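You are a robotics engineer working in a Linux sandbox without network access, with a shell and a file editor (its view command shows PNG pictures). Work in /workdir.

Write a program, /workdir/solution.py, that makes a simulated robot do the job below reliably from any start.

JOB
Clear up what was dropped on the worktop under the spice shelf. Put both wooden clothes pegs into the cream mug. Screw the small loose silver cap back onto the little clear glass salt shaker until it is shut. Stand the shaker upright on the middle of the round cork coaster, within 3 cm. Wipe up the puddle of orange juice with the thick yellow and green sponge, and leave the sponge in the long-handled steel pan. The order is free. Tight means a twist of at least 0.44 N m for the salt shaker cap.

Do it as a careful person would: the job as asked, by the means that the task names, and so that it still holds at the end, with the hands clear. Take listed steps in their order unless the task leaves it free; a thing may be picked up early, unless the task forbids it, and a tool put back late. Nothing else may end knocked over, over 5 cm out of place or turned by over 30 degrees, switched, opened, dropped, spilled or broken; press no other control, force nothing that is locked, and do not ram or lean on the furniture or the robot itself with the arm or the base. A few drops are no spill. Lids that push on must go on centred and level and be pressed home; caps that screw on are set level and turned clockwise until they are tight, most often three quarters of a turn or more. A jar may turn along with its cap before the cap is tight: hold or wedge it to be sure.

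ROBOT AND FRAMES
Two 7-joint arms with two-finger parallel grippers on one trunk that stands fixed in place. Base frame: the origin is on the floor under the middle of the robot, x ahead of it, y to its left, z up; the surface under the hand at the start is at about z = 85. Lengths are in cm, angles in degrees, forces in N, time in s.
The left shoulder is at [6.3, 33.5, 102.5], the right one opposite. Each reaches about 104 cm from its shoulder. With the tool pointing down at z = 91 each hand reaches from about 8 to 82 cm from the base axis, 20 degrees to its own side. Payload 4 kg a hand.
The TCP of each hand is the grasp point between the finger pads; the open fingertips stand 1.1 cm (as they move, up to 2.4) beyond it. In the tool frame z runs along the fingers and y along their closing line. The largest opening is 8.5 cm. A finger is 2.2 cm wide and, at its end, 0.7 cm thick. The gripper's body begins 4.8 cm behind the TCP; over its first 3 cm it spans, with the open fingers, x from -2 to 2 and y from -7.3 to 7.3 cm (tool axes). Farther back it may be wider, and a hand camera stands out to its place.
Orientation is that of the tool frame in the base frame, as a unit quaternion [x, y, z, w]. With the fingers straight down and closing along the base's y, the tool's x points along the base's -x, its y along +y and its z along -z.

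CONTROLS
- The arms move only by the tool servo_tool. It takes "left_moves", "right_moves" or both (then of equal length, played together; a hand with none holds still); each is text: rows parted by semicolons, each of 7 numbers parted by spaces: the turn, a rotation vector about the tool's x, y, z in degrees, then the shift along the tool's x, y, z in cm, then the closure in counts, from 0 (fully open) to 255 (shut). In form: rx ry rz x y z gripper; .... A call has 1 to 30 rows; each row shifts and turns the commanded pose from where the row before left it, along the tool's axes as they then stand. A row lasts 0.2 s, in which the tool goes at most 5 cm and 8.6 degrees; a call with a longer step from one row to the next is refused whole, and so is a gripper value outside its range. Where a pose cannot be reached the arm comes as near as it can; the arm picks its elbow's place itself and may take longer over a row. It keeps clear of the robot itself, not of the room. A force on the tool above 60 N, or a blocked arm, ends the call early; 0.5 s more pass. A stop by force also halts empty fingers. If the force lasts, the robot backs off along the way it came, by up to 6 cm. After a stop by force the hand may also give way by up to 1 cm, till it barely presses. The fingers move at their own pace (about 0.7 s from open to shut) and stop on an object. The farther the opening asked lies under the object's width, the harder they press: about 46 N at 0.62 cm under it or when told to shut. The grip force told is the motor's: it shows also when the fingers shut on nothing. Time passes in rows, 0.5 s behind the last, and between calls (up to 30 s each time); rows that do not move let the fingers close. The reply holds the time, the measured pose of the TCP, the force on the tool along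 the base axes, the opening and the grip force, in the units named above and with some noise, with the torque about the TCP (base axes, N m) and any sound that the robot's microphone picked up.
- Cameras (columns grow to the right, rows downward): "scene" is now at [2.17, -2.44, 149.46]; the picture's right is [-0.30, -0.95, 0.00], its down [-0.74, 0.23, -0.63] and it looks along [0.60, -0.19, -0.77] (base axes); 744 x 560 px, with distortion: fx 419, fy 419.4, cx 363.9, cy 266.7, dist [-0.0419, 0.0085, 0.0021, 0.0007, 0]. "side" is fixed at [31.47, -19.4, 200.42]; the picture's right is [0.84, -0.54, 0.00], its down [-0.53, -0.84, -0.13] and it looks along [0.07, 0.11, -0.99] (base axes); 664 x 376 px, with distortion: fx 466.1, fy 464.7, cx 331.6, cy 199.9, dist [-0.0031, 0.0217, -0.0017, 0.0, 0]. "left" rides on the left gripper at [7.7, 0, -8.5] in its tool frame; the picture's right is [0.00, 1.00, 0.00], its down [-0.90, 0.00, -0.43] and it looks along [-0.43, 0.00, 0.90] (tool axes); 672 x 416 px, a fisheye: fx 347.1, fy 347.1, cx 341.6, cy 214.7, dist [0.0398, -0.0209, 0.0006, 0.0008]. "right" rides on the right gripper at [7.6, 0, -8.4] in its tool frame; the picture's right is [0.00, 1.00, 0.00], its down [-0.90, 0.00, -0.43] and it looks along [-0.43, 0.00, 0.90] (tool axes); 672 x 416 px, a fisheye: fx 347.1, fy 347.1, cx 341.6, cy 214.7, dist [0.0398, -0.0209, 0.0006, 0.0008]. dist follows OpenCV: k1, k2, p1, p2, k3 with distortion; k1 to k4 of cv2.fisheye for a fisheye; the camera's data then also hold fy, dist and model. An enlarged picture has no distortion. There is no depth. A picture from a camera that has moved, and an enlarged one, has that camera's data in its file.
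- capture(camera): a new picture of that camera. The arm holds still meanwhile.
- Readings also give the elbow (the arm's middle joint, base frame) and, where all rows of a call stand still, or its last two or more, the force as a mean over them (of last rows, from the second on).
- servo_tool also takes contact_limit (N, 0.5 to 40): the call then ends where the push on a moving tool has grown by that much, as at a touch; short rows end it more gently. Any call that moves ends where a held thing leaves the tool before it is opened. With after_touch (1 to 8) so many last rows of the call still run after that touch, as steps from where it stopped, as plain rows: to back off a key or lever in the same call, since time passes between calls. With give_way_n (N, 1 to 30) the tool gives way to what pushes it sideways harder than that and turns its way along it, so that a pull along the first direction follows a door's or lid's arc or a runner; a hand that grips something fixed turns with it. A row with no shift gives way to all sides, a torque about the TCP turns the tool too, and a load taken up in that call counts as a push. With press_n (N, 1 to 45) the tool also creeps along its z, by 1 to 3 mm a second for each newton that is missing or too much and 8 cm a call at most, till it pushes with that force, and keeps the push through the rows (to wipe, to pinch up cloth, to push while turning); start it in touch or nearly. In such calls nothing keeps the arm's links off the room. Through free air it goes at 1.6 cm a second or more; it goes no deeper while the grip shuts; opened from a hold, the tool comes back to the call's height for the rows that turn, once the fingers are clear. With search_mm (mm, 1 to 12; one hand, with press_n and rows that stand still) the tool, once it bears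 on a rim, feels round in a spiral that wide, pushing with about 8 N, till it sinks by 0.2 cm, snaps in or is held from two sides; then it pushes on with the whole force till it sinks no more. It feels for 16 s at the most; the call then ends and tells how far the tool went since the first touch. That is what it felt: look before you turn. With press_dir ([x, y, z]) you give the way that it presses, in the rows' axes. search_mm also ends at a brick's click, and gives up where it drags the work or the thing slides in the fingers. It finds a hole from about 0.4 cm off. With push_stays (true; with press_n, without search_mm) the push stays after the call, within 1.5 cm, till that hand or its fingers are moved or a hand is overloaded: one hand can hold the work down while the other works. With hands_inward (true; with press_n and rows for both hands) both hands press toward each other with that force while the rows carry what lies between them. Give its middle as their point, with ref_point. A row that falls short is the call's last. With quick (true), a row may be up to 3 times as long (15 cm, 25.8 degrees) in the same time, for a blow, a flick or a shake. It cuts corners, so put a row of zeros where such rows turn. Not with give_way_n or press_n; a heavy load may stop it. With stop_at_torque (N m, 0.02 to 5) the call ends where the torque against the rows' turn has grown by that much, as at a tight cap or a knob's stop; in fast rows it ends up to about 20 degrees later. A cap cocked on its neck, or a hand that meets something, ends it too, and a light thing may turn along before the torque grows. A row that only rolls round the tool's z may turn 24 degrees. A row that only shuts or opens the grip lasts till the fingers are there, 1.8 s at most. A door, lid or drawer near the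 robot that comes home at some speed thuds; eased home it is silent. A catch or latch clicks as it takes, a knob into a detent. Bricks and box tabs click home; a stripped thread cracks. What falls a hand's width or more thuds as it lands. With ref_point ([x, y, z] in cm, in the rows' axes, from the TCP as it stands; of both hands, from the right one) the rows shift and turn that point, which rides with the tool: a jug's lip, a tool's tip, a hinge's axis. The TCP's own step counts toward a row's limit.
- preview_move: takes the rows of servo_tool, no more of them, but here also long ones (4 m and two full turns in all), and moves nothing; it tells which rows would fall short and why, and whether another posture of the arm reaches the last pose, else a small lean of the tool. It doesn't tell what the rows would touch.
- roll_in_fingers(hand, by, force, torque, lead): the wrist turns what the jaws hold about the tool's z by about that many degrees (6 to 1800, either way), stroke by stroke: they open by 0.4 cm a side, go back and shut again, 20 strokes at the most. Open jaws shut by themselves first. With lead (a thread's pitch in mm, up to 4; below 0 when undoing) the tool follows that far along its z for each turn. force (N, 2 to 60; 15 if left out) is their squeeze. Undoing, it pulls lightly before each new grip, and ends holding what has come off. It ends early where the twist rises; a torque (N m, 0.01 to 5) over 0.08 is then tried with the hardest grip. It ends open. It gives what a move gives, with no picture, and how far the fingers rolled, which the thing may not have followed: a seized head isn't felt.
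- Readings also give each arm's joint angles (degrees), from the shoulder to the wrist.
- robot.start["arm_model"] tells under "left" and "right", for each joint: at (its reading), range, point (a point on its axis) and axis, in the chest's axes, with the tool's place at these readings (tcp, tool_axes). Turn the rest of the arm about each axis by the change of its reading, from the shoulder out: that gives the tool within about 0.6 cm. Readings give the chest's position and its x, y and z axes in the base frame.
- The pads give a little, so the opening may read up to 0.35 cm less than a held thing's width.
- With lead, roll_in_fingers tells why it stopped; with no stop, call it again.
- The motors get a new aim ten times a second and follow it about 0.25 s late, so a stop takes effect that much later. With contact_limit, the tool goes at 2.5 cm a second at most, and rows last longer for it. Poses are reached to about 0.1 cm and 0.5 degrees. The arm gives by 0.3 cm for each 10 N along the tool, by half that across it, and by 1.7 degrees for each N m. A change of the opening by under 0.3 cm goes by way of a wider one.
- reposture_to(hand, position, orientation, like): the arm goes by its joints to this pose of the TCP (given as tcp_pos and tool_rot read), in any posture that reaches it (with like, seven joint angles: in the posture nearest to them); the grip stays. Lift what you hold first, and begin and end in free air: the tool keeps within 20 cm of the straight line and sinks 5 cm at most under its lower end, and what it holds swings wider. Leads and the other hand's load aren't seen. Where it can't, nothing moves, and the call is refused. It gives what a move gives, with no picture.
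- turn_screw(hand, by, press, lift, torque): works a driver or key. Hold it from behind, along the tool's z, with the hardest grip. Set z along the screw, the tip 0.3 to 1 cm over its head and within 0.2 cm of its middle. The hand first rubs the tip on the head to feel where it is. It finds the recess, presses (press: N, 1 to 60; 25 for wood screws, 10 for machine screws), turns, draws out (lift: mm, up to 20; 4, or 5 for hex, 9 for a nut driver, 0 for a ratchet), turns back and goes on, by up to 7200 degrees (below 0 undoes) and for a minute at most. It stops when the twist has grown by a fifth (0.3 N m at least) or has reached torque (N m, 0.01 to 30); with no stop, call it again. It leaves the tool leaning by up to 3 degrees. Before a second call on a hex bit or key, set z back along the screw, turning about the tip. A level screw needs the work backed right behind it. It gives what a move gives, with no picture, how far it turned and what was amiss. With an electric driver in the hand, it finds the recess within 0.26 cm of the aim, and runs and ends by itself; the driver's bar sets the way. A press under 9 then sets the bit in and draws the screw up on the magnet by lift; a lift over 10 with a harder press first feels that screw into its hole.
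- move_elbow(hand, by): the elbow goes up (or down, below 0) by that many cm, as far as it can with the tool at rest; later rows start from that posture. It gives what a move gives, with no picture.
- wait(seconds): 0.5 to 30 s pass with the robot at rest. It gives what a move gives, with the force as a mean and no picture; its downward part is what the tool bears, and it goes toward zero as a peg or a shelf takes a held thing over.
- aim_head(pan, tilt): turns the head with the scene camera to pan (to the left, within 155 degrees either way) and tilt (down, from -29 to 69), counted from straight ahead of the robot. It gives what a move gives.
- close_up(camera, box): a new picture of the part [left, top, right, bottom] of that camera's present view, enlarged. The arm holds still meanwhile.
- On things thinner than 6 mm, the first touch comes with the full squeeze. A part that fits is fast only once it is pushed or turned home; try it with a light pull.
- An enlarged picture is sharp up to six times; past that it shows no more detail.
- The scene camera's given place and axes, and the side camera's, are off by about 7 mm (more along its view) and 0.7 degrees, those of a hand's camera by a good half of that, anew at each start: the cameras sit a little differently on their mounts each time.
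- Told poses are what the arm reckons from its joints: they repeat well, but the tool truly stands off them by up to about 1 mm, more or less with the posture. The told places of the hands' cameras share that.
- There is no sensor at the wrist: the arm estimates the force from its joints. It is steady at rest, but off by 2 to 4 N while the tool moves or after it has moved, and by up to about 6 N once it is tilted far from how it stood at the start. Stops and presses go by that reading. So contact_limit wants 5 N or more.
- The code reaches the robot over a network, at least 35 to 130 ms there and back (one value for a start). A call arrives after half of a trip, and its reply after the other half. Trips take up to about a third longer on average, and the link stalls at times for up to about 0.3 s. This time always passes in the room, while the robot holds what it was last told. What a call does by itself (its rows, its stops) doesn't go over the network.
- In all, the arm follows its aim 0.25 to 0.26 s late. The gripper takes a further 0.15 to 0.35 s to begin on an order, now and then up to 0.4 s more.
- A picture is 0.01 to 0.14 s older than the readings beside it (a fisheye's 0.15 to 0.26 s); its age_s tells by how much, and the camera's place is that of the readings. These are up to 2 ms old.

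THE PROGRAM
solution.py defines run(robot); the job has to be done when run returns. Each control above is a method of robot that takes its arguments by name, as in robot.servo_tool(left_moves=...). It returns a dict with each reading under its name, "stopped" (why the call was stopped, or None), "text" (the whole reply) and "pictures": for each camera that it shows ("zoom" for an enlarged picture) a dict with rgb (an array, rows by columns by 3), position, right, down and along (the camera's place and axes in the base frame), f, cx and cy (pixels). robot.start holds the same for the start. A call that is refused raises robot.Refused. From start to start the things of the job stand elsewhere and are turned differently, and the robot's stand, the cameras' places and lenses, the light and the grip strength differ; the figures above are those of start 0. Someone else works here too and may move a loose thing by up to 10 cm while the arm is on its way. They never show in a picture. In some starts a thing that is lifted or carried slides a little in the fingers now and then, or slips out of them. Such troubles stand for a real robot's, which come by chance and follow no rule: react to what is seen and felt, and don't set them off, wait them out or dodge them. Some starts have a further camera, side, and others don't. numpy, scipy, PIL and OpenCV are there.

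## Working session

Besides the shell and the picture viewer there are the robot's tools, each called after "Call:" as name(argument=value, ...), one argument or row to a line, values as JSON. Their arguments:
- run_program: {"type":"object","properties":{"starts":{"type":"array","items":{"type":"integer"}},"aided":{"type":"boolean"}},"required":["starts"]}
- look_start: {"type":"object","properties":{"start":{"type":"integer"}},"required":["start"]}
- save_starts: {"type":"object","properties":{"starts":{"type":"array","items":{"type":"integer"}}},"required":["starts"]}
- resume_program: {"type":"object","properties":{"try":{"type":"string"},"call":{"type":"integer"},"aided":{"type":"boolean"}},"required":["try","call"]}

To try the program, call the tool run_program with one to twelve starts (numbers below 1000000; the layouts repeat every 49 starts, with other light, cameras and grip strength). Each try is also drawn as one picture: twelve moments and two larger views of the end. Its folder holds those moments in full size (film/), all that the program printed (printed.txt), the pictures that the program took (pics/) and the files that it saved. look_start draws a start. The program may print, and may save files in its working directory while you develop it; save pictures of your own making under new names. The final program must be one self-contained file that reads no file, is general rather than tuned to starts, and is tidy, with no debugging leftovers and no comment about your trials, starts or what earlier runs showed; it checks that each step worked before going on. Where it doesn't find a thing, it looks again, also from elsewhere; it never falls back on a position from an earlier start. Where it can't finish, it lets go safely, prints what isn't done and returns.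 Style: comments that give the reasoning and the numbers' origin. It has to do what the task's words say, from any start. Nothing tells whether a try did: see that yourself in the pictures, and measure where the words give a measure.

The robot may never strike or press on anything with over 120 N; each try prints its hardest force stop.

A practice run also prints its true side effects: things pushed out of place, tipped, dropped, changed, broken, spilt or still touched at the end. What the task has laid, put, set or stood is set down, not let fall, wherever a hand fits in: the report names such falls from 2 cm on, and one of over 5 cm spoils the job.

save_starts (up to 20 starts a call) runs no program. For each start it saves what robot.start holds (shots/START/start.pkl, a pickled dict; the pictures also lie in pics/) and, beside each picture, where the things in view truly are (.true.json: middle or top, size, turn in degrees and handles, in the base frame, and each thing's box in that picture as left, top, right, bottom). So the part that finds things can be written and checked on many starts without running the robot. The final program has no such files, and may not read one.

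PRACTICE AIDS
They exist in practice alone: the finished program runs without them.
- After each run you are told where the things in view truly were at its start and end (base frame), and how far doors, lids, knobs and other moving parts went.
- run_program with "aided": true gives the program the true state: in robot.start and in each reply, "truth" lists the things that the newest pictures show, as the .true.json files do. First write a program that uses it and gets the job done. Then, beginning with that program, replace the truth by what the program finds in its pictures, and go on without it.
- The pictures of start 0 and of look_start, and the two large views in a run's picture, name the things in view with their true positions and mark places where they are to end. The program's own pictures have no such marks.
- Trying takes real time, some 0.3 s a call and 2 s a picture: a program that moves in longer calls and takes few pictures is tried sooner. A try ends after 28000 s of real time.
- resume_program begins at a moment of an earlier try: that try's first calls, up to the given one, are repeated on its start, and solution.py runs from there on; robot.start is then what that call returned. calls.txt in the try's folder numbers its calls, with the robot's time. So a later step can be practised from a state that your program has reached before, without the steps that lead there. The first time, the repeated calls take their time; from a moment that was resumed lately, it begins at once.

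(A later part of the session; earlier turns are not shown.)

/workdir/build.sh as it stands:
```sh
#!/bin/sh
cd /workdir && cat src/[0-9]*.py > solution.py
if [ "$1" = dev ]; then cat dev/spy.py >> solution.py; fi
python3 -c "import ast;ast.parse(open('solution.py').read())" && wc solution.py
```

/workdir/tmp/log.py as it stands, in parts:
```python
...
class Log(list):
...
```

Call:
resume_program(
  try="035_start18",
  call=205,
  aided=true,
)

```text
start 18: the program ran to its end; ended at 614 s after 120 calls; force stops 0; side effects: none; picture: runs/044_start18/film.png
truly, at the start (base frame, cm): clothes peg middle [48.7, -4.0, 85.5], turned 55.0 degrees; mug middle [62.0, 16.6, 89.7], turned 67.0 degrees; clothes peg middle [32.5, -13.3, 85.5], turned -80.0 degrees; salt shaker middle [31.4, -3.9, 88.9], turned -29.0 degrees; coaster top [29.3, -53.9, 85.6], turned 63.0 degrees; sponge middle [29.0, -31.7, 86.6]; milk pan middle [65.0, -45.8, 89.9], turned -162.0 degrees; salt shaker cap middle [39.0, 1.3, 85.7], turned -90.0 degrees; clothes peg leg middle [48.6, -3.1, 85.5], turned to -0.0 degrees (shut 0.0, open 11.0); scouring pad middle [37.0, 14.3, 85.5], turned -2.0 degrees; spice bottle middle [69.7, -2.0, 139.0], turned -74.0 degrees; clothes peg leg middle [33.2, -13.9, 85.5], turned to -0.0 degrees (shut 0.0, open 11.0); spice bottle middle [70.9, 5.5, 139.0], turned -83.0 degrees; spice bottle middle [69.7, 13.0, 139.0], turned -92.0 degrees; spice bottle middle [70.9, -9.5, 139.0], turned -65.0 degrees; sunflower oil bottle middle [77.5, 10.0, 98.6], turned -90.0 degrees
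truly, at the end (base frame, cm): clothes peg middle [62.0, 15.6, 89.4], turned 51.0 degrees; mug middle [62.0, 16.6, 89.7], turned 67.0 degrees; clothes peg middle [63.1, 15.8, 89.3], turned 32.0 degrees; salt shaker middle [29.5, -53.9, 89.5], turned -43.0 degrees; coaster top [29.3, -53.9, 85.6], turned 63.0 degrees; sponge middle [72.9, -43.9, 87.1]; milk pan middle [65.2, -45.7, 89.9], turned -163.0 degrees; salt shaker cap middle [29.5, -53.9, 93.1], turned -130.0 degrees; tap spout middle [70.0, 56.3, 112.2], turned to 0.0 degrees (shut 0.0, open 60.0); coaster middle [29.3, -53.9, 85.3], turned 63.0 degrees; clothes peg leg middle [61.8, 16.3, 90.0], turned to -0.0 degrees (shut 0.0, open 11.0); lid middle [77.5, -22.7, 105.1], turned -90.0 degrees; spice jar middle [68.7, -21.0, 137.2], turned -90.0 degrees; scouring pad middle [37.0, 14.3, 85.5], turned -2.0 degrees; clothes peg leg middle [63.0, 16.4, 90.0], turned to -0.0 degrees (shut 0.0, open 11.0); spice bottle middle [69.7, 28.0, 139.0], turned -110.0 degrees
truly, parts that move: clothes peg leg turns from 0 (shut) to 11 (open) degrees: -0 at the start, -0 to -0 on the way, -0 at the end; clothes peg leg turns from 0 (shut) to 11 (open) degrees: -0 at the start, -0 to -0 on the way, -0 at the end; sink unit cupboard drawer slides from 0 (shut) to 475 (open) mm: 0 at the start, 0 to 0 on the way, 0 at the end; clothes peg leg turns from 0 (shut) to 11 (open) degrees: -0 at the start, -0 to -0 on the way, -0 at the end; tap spout turns from 0 (shut) to 60 (open) degrees: 0 at the start, 0 to 0 on the way, 0 at the end; tap lever turns from 0 (shut) to 40 (open) degrees: 0 at the start, 0 to 0 on the way, 0 at the end; clothes peg leg turns from 0 (shut) to 11 (open) degrees: -0 at the start, -0 to -0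 on the way, -0 at the end; clothes peg leg turns from 0 (shut) to 11 (open) degrees: -0 at the start, -0 to -0 on the way, -0 at the end
[1] resumed 035_start18:205
[57] 522 s: stand the shaker on the coaster.
[121] []
```

Call:
resume_program(
  try="035_start25",
  call=335,
  aided=true,
)

```text
start 25: the program crashed; ended at 553 s after 3 calls; force stops 0; side effects: salt shaker tipped; picture: runs/045_start25/film.png
truly, at the start (base frame, cm): clothes peg middle [59.8, 0.2, 85.5], turned 62.0 degrees; mug middle [80.2, 22.8, 89.7], turned -26.0 degrees; clothes peg middle [49.7, -29.2, 85.5], turned 178.0 degrees; salt shaker middle [61.9, -14.5, 88.9], turned -106.0 degrees; coaster top [47.6, -37.6, 85.6], turned -175.0 degrees; sponge middle [43.7, -3.6, 86.6]; milk pan middle [75.0, -44.3, 89.9], turned -71.0 degrees; salt shaker cap middle [45.8, 5.0, 85.7], turned -90.0 degrees; clothes peg leg middle [49.0, -29.8, 85.5], turned to -0.0 degrees (shut 0.0, open 11.0); scouring pad middle [43.8, 18.0, 85.5], turned -2.0 degrees; coaster middle [47.6, -37.6, 85.3], turned -175.0 degrees; clothes peg leg middle [59.6, 1.1, 85.5], turned to -0.0 degrees (shut 0.0, open 11.0)
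truly, at the end (base frame, cm): clothes peg middle [80.4, 24.3, 89.3], turned 34.0 degrees; mug middle [80.2, 22.8, 89.7], turned -26.0 degrees; clothes peg middle [78.0, 24.1, 88.8], turned 42.0 degrees; salt shaker middle [54.4, -17.5, 86.9], turned 146.0 degrees; coaster top [47.6, -37.6, 85.6], turned -175.0 degrees; sponge middle [72.8, -37.1, 87.1]; milk pan middle [75.0, -44.3, 89.9], turned -71.0 degrees; salt shaker cap middle [52.5, -20.6, 86.8], turned -32.0 degrees; sink unit cupboard drawer middle [62.4, -24.2, 72.8], slid to 0.0 (shut 0.0, open 47.5); coaster middle [47.6, -37.6, 85.3], turned -175.0 degrees; long life milk carton middle [84.3, -19.0, 95.1], turned -90.0 degrees; lid middle [84.3, -19.0, 105.1], turned -90.0 degrees; scouring pad middle [43.8, 18.0, 85.5], turned -2.0 degrees; sunflower oil bottle middle [92.5, 10.0, 98.6], turned -90.0 degrees
truly, parts that move: clothes peg leg turns from 0 (shut) to 11 (open) degrees: -0 at the start, -0 to -0 on the way, -0 at the end; clothes peg leg turns from 0 (shut) to 11 (open) degrees: -0 at the start, -0 to -0 on the way, -0 at the end; sink unit cupboard drawer slides from 0 (shut) to 475 (open) mm: 0 at the start, 0 to 0 on the way, 0 at the end; clothes peg leg turns from 0 (shut) to 11 (open) degrees: -0 at the start, -0 to -0 on the way, -0 at the end; clothes peg leg turns from 0 (shut) to 11 (open) degrees: -0 at the start, -0 to -0 on the way, -0 at the end
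[1] resumed 035_start25:335
Traceback (most recent call last):
  File "solution.py", line 2355, in run
    try: _plain_run(spy)
         ~~~~~~~~~~^^^^^
  File "solution.py", line 2404, in _plain_run
    _topple(job, np.random.default_rng(int(robot.start["t"] * 10) + 1))
    ~~~~~~~^^^^^^^^^^^^^^^^^^^^^^^^^^^^^^^^^^^^^^^^^^^^^^^^^^^^^^^^^^^^
  File "solution.py", line 2398, in _topple
    M.go(hand, shifted(M.pose(hand), z=8.0))
    ~~~~^^^^^^^^^^^^^^^^^^^^^^^^^^^^^^^^^^^^
  File "solution.py", line 828, in go
    raise Trouble(f"the {hand} hand was stopped: {stopped}")
<run_path>.Trouble: the left hand was stopped: the arm fell short
```

Call:
resume_program(
  try="035_start26",
  call=458,
  aided=true,
)

```text
start 26: the program ran to its end; ended at 1073 s after 185 calls; force stops 0; side effects: none; picture: runs/046_start26/film.png
truly, at the start (base frame, cm): clothes peg middle [47.7, 5.5, 85.5], turned -105.0 degrees; mug middle [53.8, 17.6, 89.7], turned -159.0 degrees; clothes peg middle [57.6, -18.6, 85.5], turned -91.0 degrees; salt shaker middle [57.6, -9.2, 88.9], turned -154.0 degrees; coaster top [40.8, -27.1, 85.6], turned -160.0 degrees; sponge middle [35.4, -12.1, 86.6]; milk pan middle [72.8, -43.3, 89.9], turned -129.0 degrees; coaster middle [40.8, -27.1, 85.3], turned -160.0 degrees; salt shaker cap middle [39.0, 7.7, 85.7], turned -90.0 degrees; scouring pad middle [37.0, 20.7, 85.5], turned -2.0 degrees; clothes peg leg middle [48.1, 4.7, 85.5], turned to -0.0 degrees (shut 0.0, open 11.0); clothes peg leg middle [58.2, -19.3, 85.5], turned to -0.0 degrees (shut 0.0, open 11.0); spice jar middle [68.7, -16.0, 137.2], turned -90.0 degrees; spice jar middle [69.7, -25.0, 137.2], turned -50.0 degrees; jar lid middle [68.7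, -16.0, 141.4], turned -90.0 degrees; jar lid middle [69.7, -25.0, 141.4], turned -50.0 degrees
truly, at the end (base frame, cm): clothes peg middle [55.7, 18.0, 87.9], turned 34.0 degrees; mug middle [53.9, 17.6, 89.7], turned -159.0 degrees; clothes peg middle [55.4, 18.4, 89.0], turned 36.0 degrees; salt shaker middle [40.8, -27.0, 89.5], turned -147.0 degrees; coaster top [40.8, -27.1, 85.6], turned -160.0 degrees; sponge middle [77.7, -37.5, 87.1]; milk pan middle [72.8, -43.3, 89.9], turned -129.0 degrees; salt shaker cap middle [40.8, -27.0, 93.1], turned -52.0 degrees; coaster middle [40.8, -27.1, 85.3], turned -160.0 degrees; tap spout middle [70.0, 61.3, 112.2], turned to 0.0 degrees (shut 0.0, open 60.0); clothes peg leg middle [55.6, 19.3, 89.4], turned to -0.0 degrees (shut 0.0, open 11.0); scouring pad middle [37.0, 20.7, 85.5], turned -2.0 degrees; spice jar middle [69.7, -25.0, 137.2], turned -50.0 degrees; tea tin middle [71.7, -39.0, 139.6], turned -82.0 degrees; jar lid middle [69.7, -25.0, 141.4], turned -50.0 degrees; spice jar middle [68.7, -16.0, 137.2], turned -90.0 degrees
truly, parts that move: clothes peg leg turns from 0 (shut) to 11 (open) degrees: -0 at the start, -0 to -0 on the way, -0 at the end; clothes peg leg turns from 0 (shut) to 11 (open) degrees: -0 at the start, -0 to -0 on the way, -0 at the end; sink unit cupboard drawer slides from 0 (shut) to 475 (open) mm: 0 at the start, 0 to 0 on the way, 0 at the end; clothes peg leg turns from 0 (shut) to 11 (open) degrees: -0 at the start, -0 to -0 on the way, -0 at the end; tap spout turns from 0 (shut) to 60 (open) degrees: 0 at the start, 0 to 0 on the way, 0 at the end; tap lever turns from 0 (shut) to 40 (open) degrees: 0 at the start, 0 to 0 on the way, 0 at the end; clothes peg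 leg turns from 0 (shut) to 11 (open) degrees: -0 at the start, -0 to -0 on the way, -0 at the end; clothes peg leg turns from 0 (shut) to 11 (open) degrees: -0 at the start, -0 to -0 on the way, -0 at the end
[1] resumed 035_start26:458
[60] 906 s: stand the shaker on the coaster.
[71] Trouble: the shaker is not in the right hand.
[127] 1001 s: stand the shaker on the coaster.
[186] []
```

```bash
cd /workdir/tmp; export OMP_NUM_THREADS=1; python3 log.py 046_start26 59 74; python3 log.py 046_start26 126 152;python3 log.py 044_start18 56 82; python3 - <<'E'
from log import *
L=Log('046_start26'); last=None
for e in L:
    for t in e['reply'].get('truth',[]) if 'file' in e else []:
        if t['name']=='salt shaker' and t!=last: last=t; print(e['n'],t, {k:(v['xy'].round(2),round(v['yaw'],1),v['half']) for k,v in e['state'].get('things',{}).items() if k=='shaker'})
for n in (60,64,68,70,127,135): print(n,{k:(v['xy'].round(2),round(v['yaw'],1),v['half']) for k,v in L[n]['state'].get('things',{}).items() if k=='shaker'})
E
```

```text
59 906s sv trace<travel<park r [ 41.  -36.  113.1  -0.   -0.2  -0.2] o5.97 F[-1.  2.  1.]
60 908s sv set_fingers<pick<stand_shaker r [ 41.  -36.  113.1  -0.   -0.3  -0.2] o6.57 F[-0.  1. -0.]
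61 913s sv trace<carry<approach r [ 51.2 -14.   94.3  -0.5  45.  -89.6] o6.57 F[-1. -2.  0.]
62 913s capture check<approach<pick 567_scene.png
63 913s capture check<approach<pick 568_right.png
64 913s close_up zoom<seek<track 569_zoom.png
65 913s close_up zoom<seek<track 570_zoom.png
66 915s sv trace<carry<approach r [ 51.2 -14.   94.3  -0.4  45.  -89.6] o6.57 F[-0.  0. -1.]
67 919s sv trace<feel_to<pick r [ 51.2 -11.2  87.9  -0.5  45.  -89.5] o6.57 F[-2. -0.  1.]
68 920s sv set_fingers<pick<stand_shaker r [ 51.2 -11.2  87.9  -0.1  44.9 -89.4] o3.84 F[-1. -1.  1.]
69 922s sv trace<carry<pick r [ 51.2 -11.2  90.4  -0.4  45.  -89.6] o3.84 F[-1.  1. -1.]
70 924s sv trace<carry<approach r [ 47.1 -17.1  91.2  -5.    9.6 -95. ] o3.34 F[-1.  1.  1.] STOP stopped in row 7 (right hand): the held thing left the tool; the commanded pose is now the
71 927s sv trace<back_off<clear_hands r [ 47.6 -18.2  97.1  -5.    9.7 -95. ] o3.34 F[-2.  0. -0.]
72 928s sv trace<travel<park l [ 43.   43.  112.   -0.    0.2  10.2] o7.94 F[-0. -1.  1.]
73 932s sv trace<travel<park r [ 40.9 -36.  113.    0.2   0.2   0.3] o3.34 F[-1. -1. -1.]
126 1001s sv trace<travel<park r [ 41.1 -36.  113.    0.2   0.    0.1] o3.34 F[-1.  2. -0.]
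127 1003s sv set_fingers<pick<stand_shaker r [ 41.1 -36.  113.    0.3  -0.1   0.1] o6.57 F[-2.  2. -1.]
128 1007s sv trace<carry<approach r [ 48.5 -16.3  94.3  11.6  43.3  74.3] o6.57 F[-1.  1.  1.]
129 1007s capture check<approach<pick 635_scene.png
130 1007s capture check<approach<pick 636_right.png
131 1007s close_up zoom<seek<track 637_zoom.png
132 1009s sv trace<carry<approach r [ 48.7 -16.1  94.2  11.6  43.4  75.1] o6.57 F[-0. -0.  1.]
133 1012s sv trace<feel_to<pick r [ 49.4 -13.6  87.9  12.2  43.3  74.8] o6.57 F[0. 0. 1.]
134 1014s sv set_fingers<pick<stand_shaker r [ 49.4 -13.6  88.   12.1  43.2  74.8] o3.84 F[-0.  1.  2.]
135 1015s sv trace<carry<pick r [ 49.4 -13.5  90.4  12.   43.7  74.6] o3.84 F[-1.  1. -2.]
136 1021s sv trace<carry<approach r [ 40.8 -26.1  92.3   0.5 -47.3  90.5] o3.84 F[-0. -2.  0.]
137 1021s capture check<approach<drop 643_scene.png
138 1021s capture check<approach<drop 644_right.png
139 1022s sv trace<carry<approach r [ 40.8 -26.   92.4   0.  -47.2  90. ] o3.84 F[-1. -1. -0.]
140 1024s sv trace<feel_to<drop r [ 40.8 -26.   90.    0.  -47.3  90. ] o3.84 F[1. 0. 3.]
141 1024s capture has_left<drop<stand_shaker 647_right.png
142 1024s capture has_left<drop<stand_shaker 648_scene.png
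143 1026s sv set_fingers<let_go<drop r [ 40.7 -26.   89.9   0.3 -47.   89.9] o5.55 F[1. 0. 1.]
144 1028s sv trace<carry<drop r [ 40.7 -21.6  96.    0.3 -47.   89.9] o5.55 F[ 0. -1. -0.]
145 1028s sv trace<travel<park l [ 43.1  43.  112.   -0.2  -0.4  10.1] o7.94 F[ 1. -1.  1.]
146 1033s sv trace<travel<park r [ 41.1 -36.  113.    0.   -0.1   0.2] o5.55 F[-1.  0.  0.]
147 1033s capture check<_plain_run<_run_code 653_scene.png
148 1035s sv trace<travel<park l [ 43.   43.  112.   -0.1   0.2  10.1] o7.94 F[-0. -0.  1.]
149 1036s sv trace<travel<park r [ 41.  -36.  113.   -0.1  -0.1  -0.3] o5.55 F[1. 1. 0.]
150 1036s capture survey<look_over<_plain_run 656_scene.png
151 1036s close_up zoom<survey<look_over 657_zoom.png
56 522s sv trace<travel<park r [ 41.1 -35.9 113.1  -0.3  -0.2   0.1] o7.01 F[-0.  0. -5.]
57 524s sv set_fingers<pick<stand_shaker l [ 43.   43.  112.   -0.2  -0.4  10.2] o6.59 F[-0. -0. -2.]
58 529s sv trace<carry<approach l [  28.5   -6.7   94.8   19.6   23.1 -130.5] o6.59 F[-0. -0. -4.]
59 529s capture check<approach<pick 302_scene.png
60 529s capture check<approach<pick 303_left.png
61 529s close_up zoom<seek<track 304_zoom.png
62 531s sv trace<carry<approach l [  28.7   -6.6   95.    19.6   22.6 -130.4] o6.59 F[-1. -0. -1.]
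63 535s sv trace<feel_to<pick l [  30.    -5.2   88.    19.7   23.  -130.5] o6.59 F[-2.  1.  0.]
64 537s sv set_fingers<pick<stand_shaker l [  30.    -5.2   88.    19.6   22.9 -130.5] o3.87 F[-3.  0.  0.]
65 538s sv trace<carry<pick l [  29.9   -5.1   90.6   19.6   22.9 -130.5] o3.87 F[-1. -0. -3.]
66 542s sv trace<carry<approach l [  29.7  -52.8   92.2  -11.5  -61.2 -100.3] o3.87 F[-2.  1. -1.]
67 542s capture check<approach<drop 310_scene.png
68 542s capture check<approach<drop 311_left.png
69 544s sv trace<carry<approach l [  29.7  -52.8   92.   -11.5  -60.6 -101.1] o3.87 F[-2.  2. -0.]
70 546s sv trace<feel_to<drop l [  29.6  -52.8   89.6  -11.   -60.8 -100.5] o3.87 F[-2.  1.  2.]
71 546s capture has_left<drop<stand_shaker 314_left.png
72 546s capture has_left<drop<stand_shaker 315_scene.png
73 547s sv set_fingers<let_go<drop l [  29.6  -52.8   89.6  -11.1  -60.6 -100.2] o5.60 F[-4.  1.  1.]
74 549s sv trace<carry<drop l [  30.8  -47.5   94.4  -11.2  -61.1 -100.6] o5.60 F[-2.  2.  2.]
75 555s sv trace<travel<park l [ 43.2  43.  112.    0.1  -0.2   9.8] o5.60 F[-3.  0.  1.]
76 559s reposture_to straighten<park<_plain_run l [ 43.2  43.  112.    0.   -0.1  14.5] o5.60 F[-0.  1.  0.]
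77 560s sv trace<travel<park r [ 41.  -36.  113.    0.5   0.1   0.1] o7.01 F[-1. -1. -2.]
78 560s capture check<_plain_run<_run_code 321_scene.png
79 561s sv trace<travel<park l [ 43.   43.  112.    0.1  -0.2  10.1] o5.60 F[-2.  1. -0.]
80 562s sv trace<travel<park r [ 41.  -36.  113.   -0.1   0.2  -0.5] o7.01 F[ 1.  2. -3.]
81 562s capture survey<look_over<_plain_run 324_scene.png
7 {'name': 'salt shaker', 'centre': [51.4, -10.9, 86.9], 'size': [4.2, 4.2, 7.8], 'yaw': -180.0, 'tilt': 92, 'foot_top_z': [84.4, 89.5]} {}
74 {'name': 'salt shaker', 'centre': [49.5, -13.3, 86.9], 'size': [4.2, 4.2, 7.8], 'yaw': 162.0, 'tilt': 92, 'foot_top_z': [83.9, 90.0]} {}
137 {'name': 'salt shaker', 'centre': [40.8, -27.1, 91.9], 'size': [4.2, 4.2, 7.8], 'yaw': -147.0, 'tilt': 1, 'foot_top_z': [88.0, 95.9]} {}
141 {'name': 'salt shaker', 'centre': [40.8, -27.0, 89.5], 'size': [4.2, 4.2, 7.8], 'yaw': -147.0, 'tilt': 1, 'foot_top_z': [85.6, 93.5]} {}
147 {'name': 'salt shaker', 'centre': [40.8, -27.0, 89.5], 'size': [4.2, 4.2, 7.8], 'yaw': -147.0, 'tilt': 0, 'foot_top_z': [85.6, 93.4]} {'shaker': (array([ 40.75, -27.06]), 0.0, (0.0, 0.0))}
60 {'shaker': (array([ 51.23, -11.02]), np.float64(-89.5), (2.0, 0.0))}
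64 {'shaker': (array([ 51.23, -11.02]), np.float64(-89.5), (2.0, 0.0))}
68 {'shaker': (array([ 51.23, -11.02]), np.float64(-89.5), (2.0, 0.0))}
70 {}
127 {'shaker': (array([ 49.4 , -13.36]), np.float64(-105.2), (2.0, 0.0))}
135 {}
```

```bash
cd /workdir; ./build.sh dev
```

```text
  2357  14848 122259 solution.py
```

Call:
run_program(
  starts=[20,21,22,23,24,28,3,63,64,75,58,61],
  aided=true,
)

```text
start 20: the program ran to its end; ended at 483 s after 269 calls; force stops 0; side effects: none; picture: runs/047_start20/film.png
truly, at the start (base frame, cm): clothes peg middle [60.9, 12.6, 85.5], turned 1.0 degrees; mug middle [48.7, 28.5, 89.7], turned -126.0 degrees; clothes peg middle [40.5, 1.1, 85.5], turned 40.0 degrees; salt shaker middle [51.2, 9.7, 88.9], turned 95.0 degrees; coaster top [30.7, -40.8, 85.6], turned 49.0 degrees; sponge middle [33.1, -10.2, 86.6]; milk pan middle [61.8, -30.3, 89.9], turned -101.0 degrees; salt shaker cap middle [34.4, 15.0, 85.7], turned -90.0 degrees; lid middle [72.9, -9.0, 105.1], turned -90.0 degrees; scouring pad middle [32.4, 28.0, 85.5], turned -2.0 degrees; clothes peg leg middle [40.7, 2.1, 85.5], turned to -0.0 degrees (shut 0.0, open 11.0); spice jar middle [68.7, -11.0, 137.2], turned -90.0 degrees; spice jar middle [69.7, -20.0, 137.2], turned -50.0 degrees; long life milk carton middle [72.9, -9.0, 95.1], turned -90.0 degrees; clothes peg leg middle [61.6, 13.2, 85.5], turned to -0.0 degrees (shut 0.0, open 11.0); lid middle [77.5, 20.0, 111.7], turned -90.0 degrees
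truly, at the end (base frame, cm): clothes peg middle [49.8, 29.4, 87.9], turned 90.0 degrees; mug middle [48.5, 28.0, 89.7], turned -128.0 degrees; clothes peg middle [49.6, 29.5, 89.0], turned 72.0 degrees; salt shaker middle [30.7, -41.0, 89.5], turned 82.0 degrees; coaster top [30.7, -40.8, 85.6], turned 49.0 degrees; sponge middle [63.7, -22.6, 87.1]; milk pan middle [61.8, -30.3, 89.9], turned -101.0 degrees; salt shaker cap middle [30.7, -41.0, 93.1], turned 24.0 degrees; clothes peg leg middle [49.2, 30.3, 89.5], turned to -0.0 degrees (shut 0.0, open 11.0); clothes peg leg middle [49.2, 30.0, 87.5], turned to -0.0 degrees (shut 0.0, open 11.0); coaster middle [30.7, -40.8, 85.3], turned 49.0 degrees; scouring pad middle [32.4, 28.0, 85.5], turned -2.0 degrees; tap spout middle [70.0, 66.3, 112.2], turned to 0.0 degrees (shut 0.0, open 60.0); spice bottle middle [69.7, 38.0, 139.0], turned -110.0 degrees; spice jar middle [69.7, -20.0, 137.2], turned -50.0 degrees; lid middle [72.9, -9.0, 105.1], turned -90.0 degrees
truly, parts that move: clothes peg leg turns from 0 (shut) to 11 (open) degrees: -0 at the start, -0 to -0 on the way, -0 at the end; clothes peg leg turns from 0 (shut) to 11 (open) degrees: -0 at the start, -0 to -0 on the way, -0 at the end; clothes peg leg turns from 0 (shut) to 11 (open) degrees: -0 at the start, -0 to -0 on the way, -0 at the end; tap spout turns from 0 (shut) to 60 (open) degrees: 0 at the start, 0 to 0 on the way, 0 at the end; sink unit cupboard drawer slides from 0 (shut) to 475 (open) mm: 0 at the start, 0 to 0 on the way, 0 at the end; clothes peg leg turns from 0 (shut) to 11 (open) degrees: 11 at the start, 11 to 11 on the way, 11 at the end; clothes peg leg turns from 0 (shut) to 11 (open) degrees: 11 at the start, 11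 to 11 on the way, 11 at the end; clothes peg leg turns from 0 (shut) to 11 (open) degrees: 11 at the start, 11 to 11 on the way, 11 at the end
[52] 75 s: put the peg 1 into the mug.
[75] 114 s: put the peg 2 into the mug.
[100] 169 s: wipe up the juice and leave the sponge in the pan.
[137] 251 s: screw the cap onto the shaker.
[214] 418 s: stand the shaker on the coaster.
[270] All done.

start 21: the program ran to its end; ended at 595 s after 308 calls; force stops 0; side effects: none; picture: runs/047_start21/film.png
truly, at the start (base frame, cm): clothes peg middle [64.2, 6.6, 85.5], turned 125.0 degrees; mug middle [50.2, 14.8, 89.7], turned -46.0 degrees; clothes peg middle [52.9, 0.6, 85.5], turned 144.0 degrees; salt shaker middle [25.9, 5.3, 88.9], turned 46.0 degrees; coaster top [38.5, -44.0, 85.6], turned -173.0 degrees; sponge middle [32.0, -19.9, 86.6]; milk pan middle [57.9, -33.0, 89.9], turned -98.0 degrees; salt shaker cap middle [33.9, 5.0, 85.7], turned -90.0 degrees; scouring pad middle [31.9, 18.0, 85.5], turned -2.0 degrees; clothes peg leg middle [52.0, 0.5, 85.5], turned to -0.0 degrees (shut 0.0, open 11.0); lid middle [77.5, 10.0, 111.7], turned -90.0 degrees; coaster middle [38.5, -44.0, 85.3], turned -173.0 degrees; clothes peg leg middle [63.3, 6.8, 85.5], turned to -0.0 degrees (shut 0.0, open 11.0); lid middle [72.4, -19.0, 105.1], turned -90.0 degrees; spice bottle middle [69.7, 13.0, 139.0], turned -92.0 degrees; spice bottle middle [70.9, 5.5, 139.0], turned -83.0 degrees
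truly, at the end (base frame, cm): clothes peg middle [49.2, 16.1, 88.0], turned 65.0 degrees; mug middle [50.2, 14.8, 89.7], turned -46.0 degrees; clothes peg middle [49.2, 16.1, 89.2], turned 93.0 degrees; salt shaker middle [38.5, -44.0, 89.5], turned 74.0 degrees; coaster top [38.5, -44.0, 85.6], turned -173.0 degrees; sponge middle [59.2, -25.6, 87.1], turned 149.0 degrees; milk pan middle [57.9, -33.0, 89.9], turned -98.0 degrees; salt shaker cap middle [38.5, -44.0, 93.1], turned 135.0 degrees; coaster middle [38.5, -44.0, 85.3], turned -173.0 degrees; tap spout middle [70.0, 56.3, 112.2], turned to 0.0 degrees (shut 0.0, open 60.0); clothes peg leg middle [48.5, 16.6, 89.6], turned to -0.0 degrees (shut 0.0, open 11.0); clothes peg leg middle [48.9, 16.9, 88.4], turned to -0.0 degrees (shut 0.0, open 11.0); lid middle [72.4, -19.0, 105.1], turned -90.0 degrees; spice jar middle [69.7, -30.0, 137.2], turned -50.0 degrees; scouring pad middle [31.7, 17.5, 85.4]; spice jar middle [68.7, -21.0, 137.2], turned -90.0 degrees
truly, parts that move: clothes peg leg turns from 0 (shut) to 11 (open) degrees: -0 at the start, -0 to -0 on the way, -0 at the end; clothes peg leg turns from 0 (shut) to 11 (open) degrees: -0 at the start, -0 to -0 on the way, -0 at the end; tap spout turns from 0 (shut) to 60 (open) degrees: 0 at the start, 0 to 0 on the way, 0 at the end; clothes peg leg turns from 0 (shut) to 11 (open) degrees: -0 at the start, -0 to -0 on the way, -0 at the end; sink unit cupboard drawer slides from 0 (shut) to 475 (open) mm: 0 at the start, 0 to 0 on the way, 0 at the end; tap lever turns from 0 (shut) to 40 (open) degrees: 0 at the start, 0 to 0 on the way, 0 at the end; clothes peg leg turns from 0 (shut) to 11 (open) degrees: -0 at the start, -0 to -0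 on the way, -0 at the end; clothes peg leg turns from 0 (shut) to 11 (open) degrees: -0 at the start, -0 to -0 on the way, -0 at the end
[46] 72 s: put the peg 1 into the mug.
[54] Trouble: the peg 1 is not in the right hand.
[100] 169 s: put the peg 2 into the mug.
[122] 210 s: wipe up the juice and leave the sponge in the pan.
[157] 293 s: screw the cap onto the shaker.
[232] 463 s: stand the shaker on the coaster.
[252] 504 s: put the peg 1 into the mug.
[309] All done.

start 22: the program ran to its end; ended at 483 s after 273 calls; force stops 0; side effects: none; picture: runs/047_start22/film.png
truly, at the start (base frame, cm): clothes peg middle [56.1, -13.6, 85.5], turned 137.0 degrees; mug middle [44.0, -3.6, 89.7], turned -12.0 degrees; clothes peg middle [62.0, -22.7, 85.5], turned 2.0 degrees; salt shaker middle [31.7, -29.5, 88.9], turned 139.0 degrees; coaster top [36.2, -45.9, 85.6], turned 129.0 degrees; sponge middle [33.7, -16.3, 86.6]; milk pan middle [67.7, -35.2, 89.9], turned 10.0 degrees; salt shaker cap middle [32.5, 5.0, 85.7], turned -90.0 degrees; clothes peg leg middle [55.2, -13.5, 85.5], turned to -0.0 degrees (shut 0.0, open 11.0); scouring pad middle [30.5, 18.0, 85.5], turned -2.0 degrees; coaster middle [36.2, -45.9, 85.3], turned 129.0 degrees; lid middle [71.0, -19.0, 105.1], turned -90.0 degrees; spice jar middle [69.7, -30.0, 137.2], turned -50.0 degrees; lid middle [77.5, 10.0, 111.7], turned -90.0 degrees; tea tin middle [71.7, -44.0, 139.6], turned -82.0 degrees; spice bottle middle [70.9, -9.5, 139.0], turned -65.0 degrees
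truly, at the end (base frame, cm): clothes peg middle [42.8, -3.0, 89.2], turned 107.0 degrees; mug middle [44.0, -3.6, 89.7], turned -12.0 degrees; clothes peg middle [42.1, -3.3, 87.9], turned -50.0 degrees; salt shaker middle [36.2, -45.8, 89.5], turned 130.0 degrees; coaster top [36.2, -45.9, 85.6], turned 129.0 degrees; sponge middle [60.2, -36.4, 87.1]; milk pan middle [67.7, -35.2, 89.9], turned 10.0 degrees; salt shaker cap middle [36.2, -45.8, 93.1], turned -143.0 degrees; coaster middle [36.2, -45.9, 85.3], turned 129.0 degrees; tap spout middle [70.0, 56.3, 112.2], turned to 0.0 degrees (shut 0.0, open 60.0); lid middle [71.0, -19.0, 105.1], turned -90.0 degrees; spice jar middle [69.7, -30.0, 137.2], turned -50.0 degrees; scouring pad middle [30.5, 18.0, 85.5], turned -2.0 degrees; long life milk carton middle [71.0, -19.0, 95.1], turned -90.0 degrees; spice jar middle [68.7, -21.0, 137.2], turned -90.0 degrees; jar lid middle [69.7, -30.0, 141.4], turned -50.0 degrees
truly, parts that move: clothes peg leg turns from 0 (shut) to 11 (open) degrees: -0 at the start, -0 to -0 on the way, -0 at the end; tap spout turns from 0 (shut) to 60 (open) degrees: 0 at the start, 0 to 0 on the way, 0 at the end; tap lever turns from 0 (shut) to 40 (open) degrees: 0 at the start, 0 to 0 on the way, 0 at the end; clothes peg leg turns from 0 (shut) to 11 (open) degrees: -0 at the start, -0 to -0 on the way, -0 at the end; clothes peg leg turns from 0 (shut) to 11 (open) degrees: -0 at the start, -0 to -0 on the way, -0 at the end; sink unit cupboard drawer slides from 0 (shut) to 475 (open) mm: 0 at the start, 0 to 0 on the way, 0 at the end; clothes peg leg turns from 0 (shut) to 11 (open) degrees: 11 at the start, 11 to 11 on the way, 11 at the end; clothes peg leg turns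 from 0 (shut) to 11 (open) degrees: 11 at the start, 11 to 11 on the way, 11 at the end
[58] 74 s: put the peg 1 into the mug.
[81] 125 s: put the peg 2 into the mug.
[102] 169 s: wipe up the juice and leave the sponge in the pan.
[138] 247 s: screw the cap onto the shaker.
[216] 409 s: stand the shaker on the coaster.
[274] All done.

start 23: the program ran to its end; ended at 508 s after 261 calls; force stops 0; side effects: none; picture: runs/047_start23/film.png
truly, at the start (base frame, cm): clothes peg middle [39.3, -3.0, 85.5], turned 109.0 degrees; mug middle [61.2, 17.3, 89.7], turned 2.0 degrees; clothes peg middle [38.7, -32.3, 85.5], turned 90.0 degrees; salt shaker middle [28.4, 7.5, 88.9], turned -59.0 degrees; coaster top [34.4, -48.7, 85.6], turned -7.0 degrees; sponge middle [35.5, -14.9, 86.6]; milk pan middle [59.8, -30.9, 89.9], turned 92.0 degrees; salt shaker cap middle [34.3, 5.0, 85.7], turned -90.0 degrees; scouring pad middle [32.3, 18.0, 85.5], turned -2.0 degrees; clothes peg leg middle [38.5, -2.6, 85.5], turned to -0.0 degrees (shut 0.0, open 11.0); spice bottle middle [69.7, 13.0, 139.0], turned -92.0 degrees; spice bottle middle [70.9, 5.5, 139.0], turned -83.0 degrees; spice bottle middle [69.7, -2.0, 139.0], turned -74.0 degrees; clothes peg leg middle [38.1, -31.6, 85.5], turned to -0.0 degrees (shut 0.0, open 11.0); spice bottle middle [70.9, 20.5, 139.0], turned -101.0 degrees; lid middle [69.7, 13.0, 143.4], turned -92.0 degrees
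truly, at the end (base frame, cm): clothes peg middle [59.6, 16.9, 89.1], turned 22.0 degrees; mug middle [61.2, 17.3, 89.7], turned 2.0 degrees; clothes peg middle [59.5, 17.1, 87.9], turned 15.0 degrees; salt shaker middle [34.3, -48.7, 89.5], turned 41.0 degrees; coaster top [34.4, -48.7, 85.6], turned -7.0 degrees; sponge middle [60.0, -38.7, 87.1], turned 34.0 degrees; milk pan middle [59.8, -30.9, 89.9], turned 92.0 degrees; scouring pad middle [32.5, 17.7, 85.4]; salt shaker cap middle [34.3, -48.7, 93.1], turned -21.0 degrees; coaster middle [34.4, -48.7, 85.3], turned -7.0 degrees; clothes peg leg middle [59.9, 17.7, 89.5], turned to -0.0 degrees (shut 0.0, open 11.0); lid middle [72.8, -19.0, 105.1], turned -90.0 degrees; clothes peg leg middle [59.9, 17.8, 88.3], turned to -0.0 degrees (shut 0.0, open 11.0); spice jar middle [69.7, -30.0, 137.2], turned -50.0 degrees; spice jar middle [68.7, -21.0, 137.2], turned -90.0 degrees; jar lid middle [69.7, -30.0, 141.4], turned -50.0 degrees
truly, parts that move: clothes peg leg turns from 0 (shut) to 11 (open) degrees: -0 at the start, -0 to -0 on the way, -0 at the end; clothes peg leg turns from 0 (shut) to 11 (open) degrees: -0 at the start, -0 to -0 on the way, -0 at the end; tap spout turns from 0 (shut) to 60 (open) degrees: 0 at the start, 0 to 0 on the way, 0 at the end; tap lever turns from 0 (shut) to 40 (open) degrees: 0 at the start, 0 to 0 on the way, 0 at the end; clothes peg leg turns from 0 (shut) to 11 (open) degrees: -0 at the start, -0 to -0 on the way, -0 at the end; sink unit cupboard drawer slides from 0 (shut) to 475 (open) mm: 0 at the start, 0 to 0 on the way, 0 at the end; clothes peg leg turns from 0 (shut) to 11 (open) degrees: -0 at the start, -0 to -0 on the way, -0 at the end; clothes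 peg leg turns from 0 (shut) to 11 (open) degrees: -0 at the start, -0 to -0 on the way, -0 at the end
[48] 75 s: put the peg 1 into the mug.
[69] 130 s: put the peg 2 into the mug.
[91] 182 s: wipe up the juice and leave the sponge in the pan.
[127] 261 s: screw the cap onto the shaker.
[203] 426 s: stand the shaker on the coaster.
[262] All done.

start 24: the program ran to its end; ended at 474 s after 251 calls; force stops 0; side effects: none; picture: runs/047_start24/film.png
truly, at the start (base frame, cm): clothes peg middle [32.7, -6.7, 85.5], turned 177.0 degrees; mug middle [59.4, 19.8, 89.7], turned 169.0 degrees; clothes peg middle [57.4, -5.3, 85.5], turned 21.0 degrees; salt shaker middle [35.7, 3.2, 88.9], turned 130.0 degrees; coaster top [38.7, -30.9, 85.6], turned -65.0 degrees; sponge middle [54.9, -14.7, 86.6]; milk pan middle [67.0, -38.8, 89.9], turned -133.0 degrees; coaster middle [38.7, -30.9, 85.3], turned -65.0 degrees; clothes peg leg middle [32.0, -7.3, 85.5], turned to -0.0 degrees (shut 0.0, open 11.0); salt shaker cap middle [40.3, 10.0, 85.7], turned -90.0 degrees; scouring pad middle [38.3, 23.0, 85.5], turned -2.0 degrees; clothes peg leg middle [57.8, -4.5, 85.5], turned to -0.0 degrees (shut 0.0, open 11.0); lid middle [78.8, -14.0, 105.1], turned -90.0 degrees; spice jar middle [73.7, -16.0, 137.2], turned -90.0 degrees; spice jar middle [74.7, -25.0, 137.2], turned -50.0 degrees; jar lid middle [73.7, -16.0, 141.4], turned -90.0 degrees
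truly, at the end (base frame, cm): clothes peg middle [60.3, 18.9, 88.6], turned -57.0 degrees; mug middle [59.4, 19.8, 89.7], turned 169.0 degrees; clothes peg middle [62.1, 19.6, 88.9], turned -116.0 degrees; salt shaker middle [38.6, -31.0, 89.5], turned 120.0 degrees; coaster top [38.7, -30.9, 85.6], turned -65.0 degrees; sponge middle [72.5, -33.6, 87.1]; milk pan middle [67.0, -38.8, 89.9], turned -133.0 degrees; salt shaker cap middle [38.6, -31.0, 93.1], turned -145.0 degrees; coaster middle [38.7, -30.9, 85.3], turned -65.0 degrees; scouring pad middle [38.3, 23.0, 85.5], turned -2.0 degrees; tap spout middle [75.0, 61.3, 112.2], turned to 0.0 degrees (shut 0.0, open 60.0); clothes peg leg middle [61.2, 18.6, 88.8], turned to -0.0 degrees (shut 0.0, open 11.0); clothes peg leg middle [62.5, 18.9, 88.3], turned to -0.0 degrees (shut 0.0, open 11.0); spice bottle middle [74.7, 33.0, 139.0], turned -110.0 degrees; spice jar middle [74.7, -25.0, 137.2], turned -50.0 degrees; tea tin middle [76.7, -39.0, 139.6], turned -82.0 degrees
truly, parts that move: clothes peg leg turns from 0 (shut) to 11 (open) degrees: -0 at the start, -0 to -0 on the way, -0 at the end; clothes peg leg turns from 0 (shut) to 11 (open) degrees: -0 at the start, -0 to 11 on the way, 11 at the end; tap spout turns from 0 (shut) to 60 (open) degrees: 0 at the start, 0 to 0 on the way, 0 at the end; clothes peg leg turns from 0 (shut) to 11 (open) degrees: -0 at the start, -0 to 11 on the way, -0 at the end; sink unit cupboard drawer slides from 0 (shut) to 475 (open) mm: 0 at the start, 0 to 0 on the way, 0 at the end; clothes peg leg turns from 0 (shut) to 11 (open) degrees: 11 at the start, 11 to 11 on the way, 11 at the end; clothes peg leg turns from 0 (shut) to 11 (open) degrees: 11 at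 the start, 11 to 11 on the way, 11 at the end; tap lever turns from 0 (shut) to 40 (open) degrees: 0 at the start, 0 to 0 on the way, 0 at the end
[45] 67 s: put the peg 1 into the mug.
[68] 122 s: put the peg 2 into the mug.
[90] 176 s: wipe up the juice and leave the sponge in the pan.
[125] 248 s: screw the cap onto the shaker.
[197] 411 s: stand the shaker on the coaster.
[252] All done.

start 28: the program ran to its end; ended at 572 s after 309 calls; force stops 0; side effects: none; picture: runs/047_start28/film.png
truly, at the start (base frame, cm): clothes peg middle [41.9, -11.4, 85.5], turned 131.0 degrees; mug middle [63.2, 21.1, 89.7], turned 0.0 degrees; clothes peg middle [36.6, 2.1, 85.5], turned 3.0 degrees; salt shaker middle [25.6, 6.2, 88.9], turned 133.0 degrees; coaster top [37.1, -40.7, 85.6], turned 79.0 degrees; sponge middle [30.1, -26.4, 86.6]; milk pan middle [59.2, -21.1, 89.9], turned -85.0 degrees; clothes peg leg middle [40.9, -11.2, 85.5], turned to -0.0 degrees (shut 0.0, open 11.0); spice jar middle [68.7, -16.0, 137.2], turned -90.0 degrees; clothes peg leg middle [37.3, 2.8, 85.5], turned to -0.0 degrees (shut 0.0, open 11.0); salt shaker cap middle [39.0, 7.3, 85.7], turned -90.0 degrees; scouring pad middle [37.0, 20.3, 85.5], turned -2.0 degrees; spice jar middle [69.7, -25.0, 137.2], turned -50.0 degrees; coaster middle [37.1, -40.7, 85.3], turned 79.0 degrees; lid middle [77.5, -16.7, 105.1], turned -90.0 degrees; jar lid middle [68.7, -16.0, 141.4], turned -90.0 degrees
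truly, at the end (base frame, cm): clothes peg middle [61.5, 19.9, 88.6], turned 2.0 degrees; mug middle [63.2, 21.1, 89.7], turned 0.0 degrees; clothes peg middle [61.5, 20.9, 87.9], turned 13.0 degrees; salt shaker middle [37.0, -40.6, 89.5], turned 135.0 degrees; coaster top [37.1, -40.7, 85.6], turned 79.0 degrees; sponge middle [58.9, -13.7, 87.1], turned 162.0 degrees; milk pan middle [59.2, -21.1, 89.9], turned -85.0 degrees; salt shaker cap middle [37.0, -40.6, 93.1], turned 108.0 degrees; coaster middle [37.1, -40.7, 85.3], turned 79.0 degrees; tap spout middle [70.0, 61.3, 112.2], turned to 0.0 degrees (shut 0.0, open 60.0); scouring pad middle [37.0, 20.4, 85.4]; clothes peg leg middle [61.8, 20.4, 89.4], turned to -0.0 degrees (shut 0.0, open 11.0); clothes peg leg middle [61.9, 21.7, 88.3], turned to -0.0 degrees (shut 0.0, open 11.0); spice jar middle [69.7, -25.0, 137.2], turned -50.0 degrees; spice bottle middle [69.7, 33.0, 139.0], turned -110.0 degrees; tea tin middle [71.7, -39.0, 139.6], turned -82.0 degrees
truly, parts that move: clothes peg leg turns from 0 (shut) to 11 (open) degrees: -0 at the start, -0 to -0 on the way, -0 at the end; clothes peg leg turns from 0 (shut) to 11 (open) degrees: -0 at the start, -0 to -0 on the way, -0 at the end; tap spout turns from 0 (shut) to 60 (open) degrees: 0 at the start, 0 to 0 on the way, 0 at the end; clothes peg leg turns from 0 (shut) to 11 (open) degrees: -0 at the start, -0 to -0 on the way, -0 at the end; tap lever turns from 0 (shut) to 40 (open) degrees: 0 at the start, 0 to 0 on the way, 0 at the end; sink unit cupboard drawer slides from 0 (shut) to 475 (open) mm: 0 at the start, 0 to 0 on the way, 0 at the end; clothes peg leg turns from 0 (shut) to 11 (open) degrees: -0 at the start, -0 to -0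 on the way, -0 at the end; clothes peg leg turns from 0 (shut) to 11 (open) degrees: -0 at the start, -0 to -0 on the way, -0 at the end
[92] 128 s: put the peg 1 into the mug.
[115] 185 s: put the peg 2 into the mug.
[142] 243 s: wipe up the juice and leave the sponge in the pan.
[176] 324 s: screw the cap onto the shaker.
[254] 502 s: stand the shaker on the coaster.
[310] All done.

start 3: the program ran to its end; ended at 492 s after 271 calls; force stops 0; side effects: none; picture: runs/047_start3/film.png
truly, at the start (base frame, cm): clothes peg middle [36.4, 2.3, 85.5], turned -46.0 degrees; mug middle [56.6, 22.4, 89.7], turned 66.0 degrees; clothes peg middle [48.7, -22.6, 85.5], turned 115.0 degrees; salt shaker middle [24.8, 3.3, 88.9], turned -154.0 degrees; coaster top [36.1, -30.0, 85.6], turned 106.0 degrees; sponge middle [35.1, -9.7, 86.6]; milk pan middle [68.9, -29.4, 89.9], turned 4.0 degrees; salt shaker cap middle [31.3, 10.0, 85.7], turned -90.0 degrees; clothes peg leg middle [37.4, 2.3, 85.5], turned to -0.0 degrees (shut 0.0, open 11.0); scouring pad middle [29.3, 23.0, 85.5], turned -2.0 degrees; coaster middle [36.1, -30.0, 85.3], turned 106.0 degrees; clothes peg leg middle [47.8, -22.2, 85.5], turned to -0.0 degrees (shut 0.0, open 11.0); spice jar middle [68.7, -16.0, 137.2], turned -90.0 degrees; lid middle [69.8, -14.0, 105.1], turned -90.0 degrees; spice jar middle [69.7, -25.0, 137.2], turned -50.0 degrees; jar lid middle [68.7, -16.0, 141.4], turned -90.0 degrees
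truly, at the end (base frame, cm): clothes peg middle [55.3, 20.8, 88.9], turned 60.0 degrees; mug middle [56.6, 22.4, 89.7], turned 66.0 degrees; clothes peg middle [56.1, 20.7, 87.9], turned 54.0 degrees; salt shaker middle [36.1, -30.0, 89.5], turned -152.0 degrees; coaster top [36.1, -30.0, 85.6], turned 106.0 degrees; sponge middle [61.2, -29.7, 87.1]; milk pan middle [68.9, -29.4, 89.9], turned 4.0 degrees; salt shaker cap middle [36.1, -30.0, 93.1], turned -148.0 degrees; coaster middle [36.1, -30.0, 85.3], turned 106.0 degrees; tap spout middle [70.0, 61.3, 112.2], turned to 0.0 degrees (shut 0.0, open 60.0); clothes peg leg middle [55.2, 21.7, 89.2], turned to -0.0 degrees (shut 0.0, open 11.0); clothes peg leg middle [56.0, 21.6, 88.3], turned to -0.0 degrees (shut 0.0, open 11.0); scouring pad middle [29.3, 23.0, 85.5], turned -2.0 degrees; lid middle [69.8, -14.0, 105.1], turned -90.0 degrees; spice bottle middle [69.7, 33.0, 139.0], turned -110.0 degrees; spice jar middle [69.7, -25.0, 137.2], turned -50.0 degrees
truly, parts that move: clothes peg leg turns from 0 (shut) to 11 (open) degrees: -0 at the start, -0 to -0 on the way, -0 at the end; clothes peg leg turns from 0 (shut) to 11 (open) degrees: -0 at the start, -0 to -0 on the way, -0 at the end; tap spout turns from 0 (shut) to 60 (open) degrees: 0 at the start, 0 to 0 on the way, 0 at the end; clothes peg leg turns from 0 (shut) to 11 (open) degrees: -0 at the start, -0 to -0 on the way, -0 at the end; sink unit cupboard drawer slides from 0 (shut) to 475 (open) mm: 0 at the start, 0 to 0 on the way, 0 at the end; tap lever turns from 0 (shut) to 40 (open) degrees: 0 at the start, 0 to 0 on the way, 0 at the end; clothes peg leg turns from 0 (shut) to 11 (open) degrees: -0 at the start, -0 to -0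 on the way, -0 at the end; clothes peg leg turns from 0 (shut) to 11 (open) degrees: -0 at the start, -0 to -0 on the way, -0 at the end
[64] 74 s: put the peg 1 into the mug.
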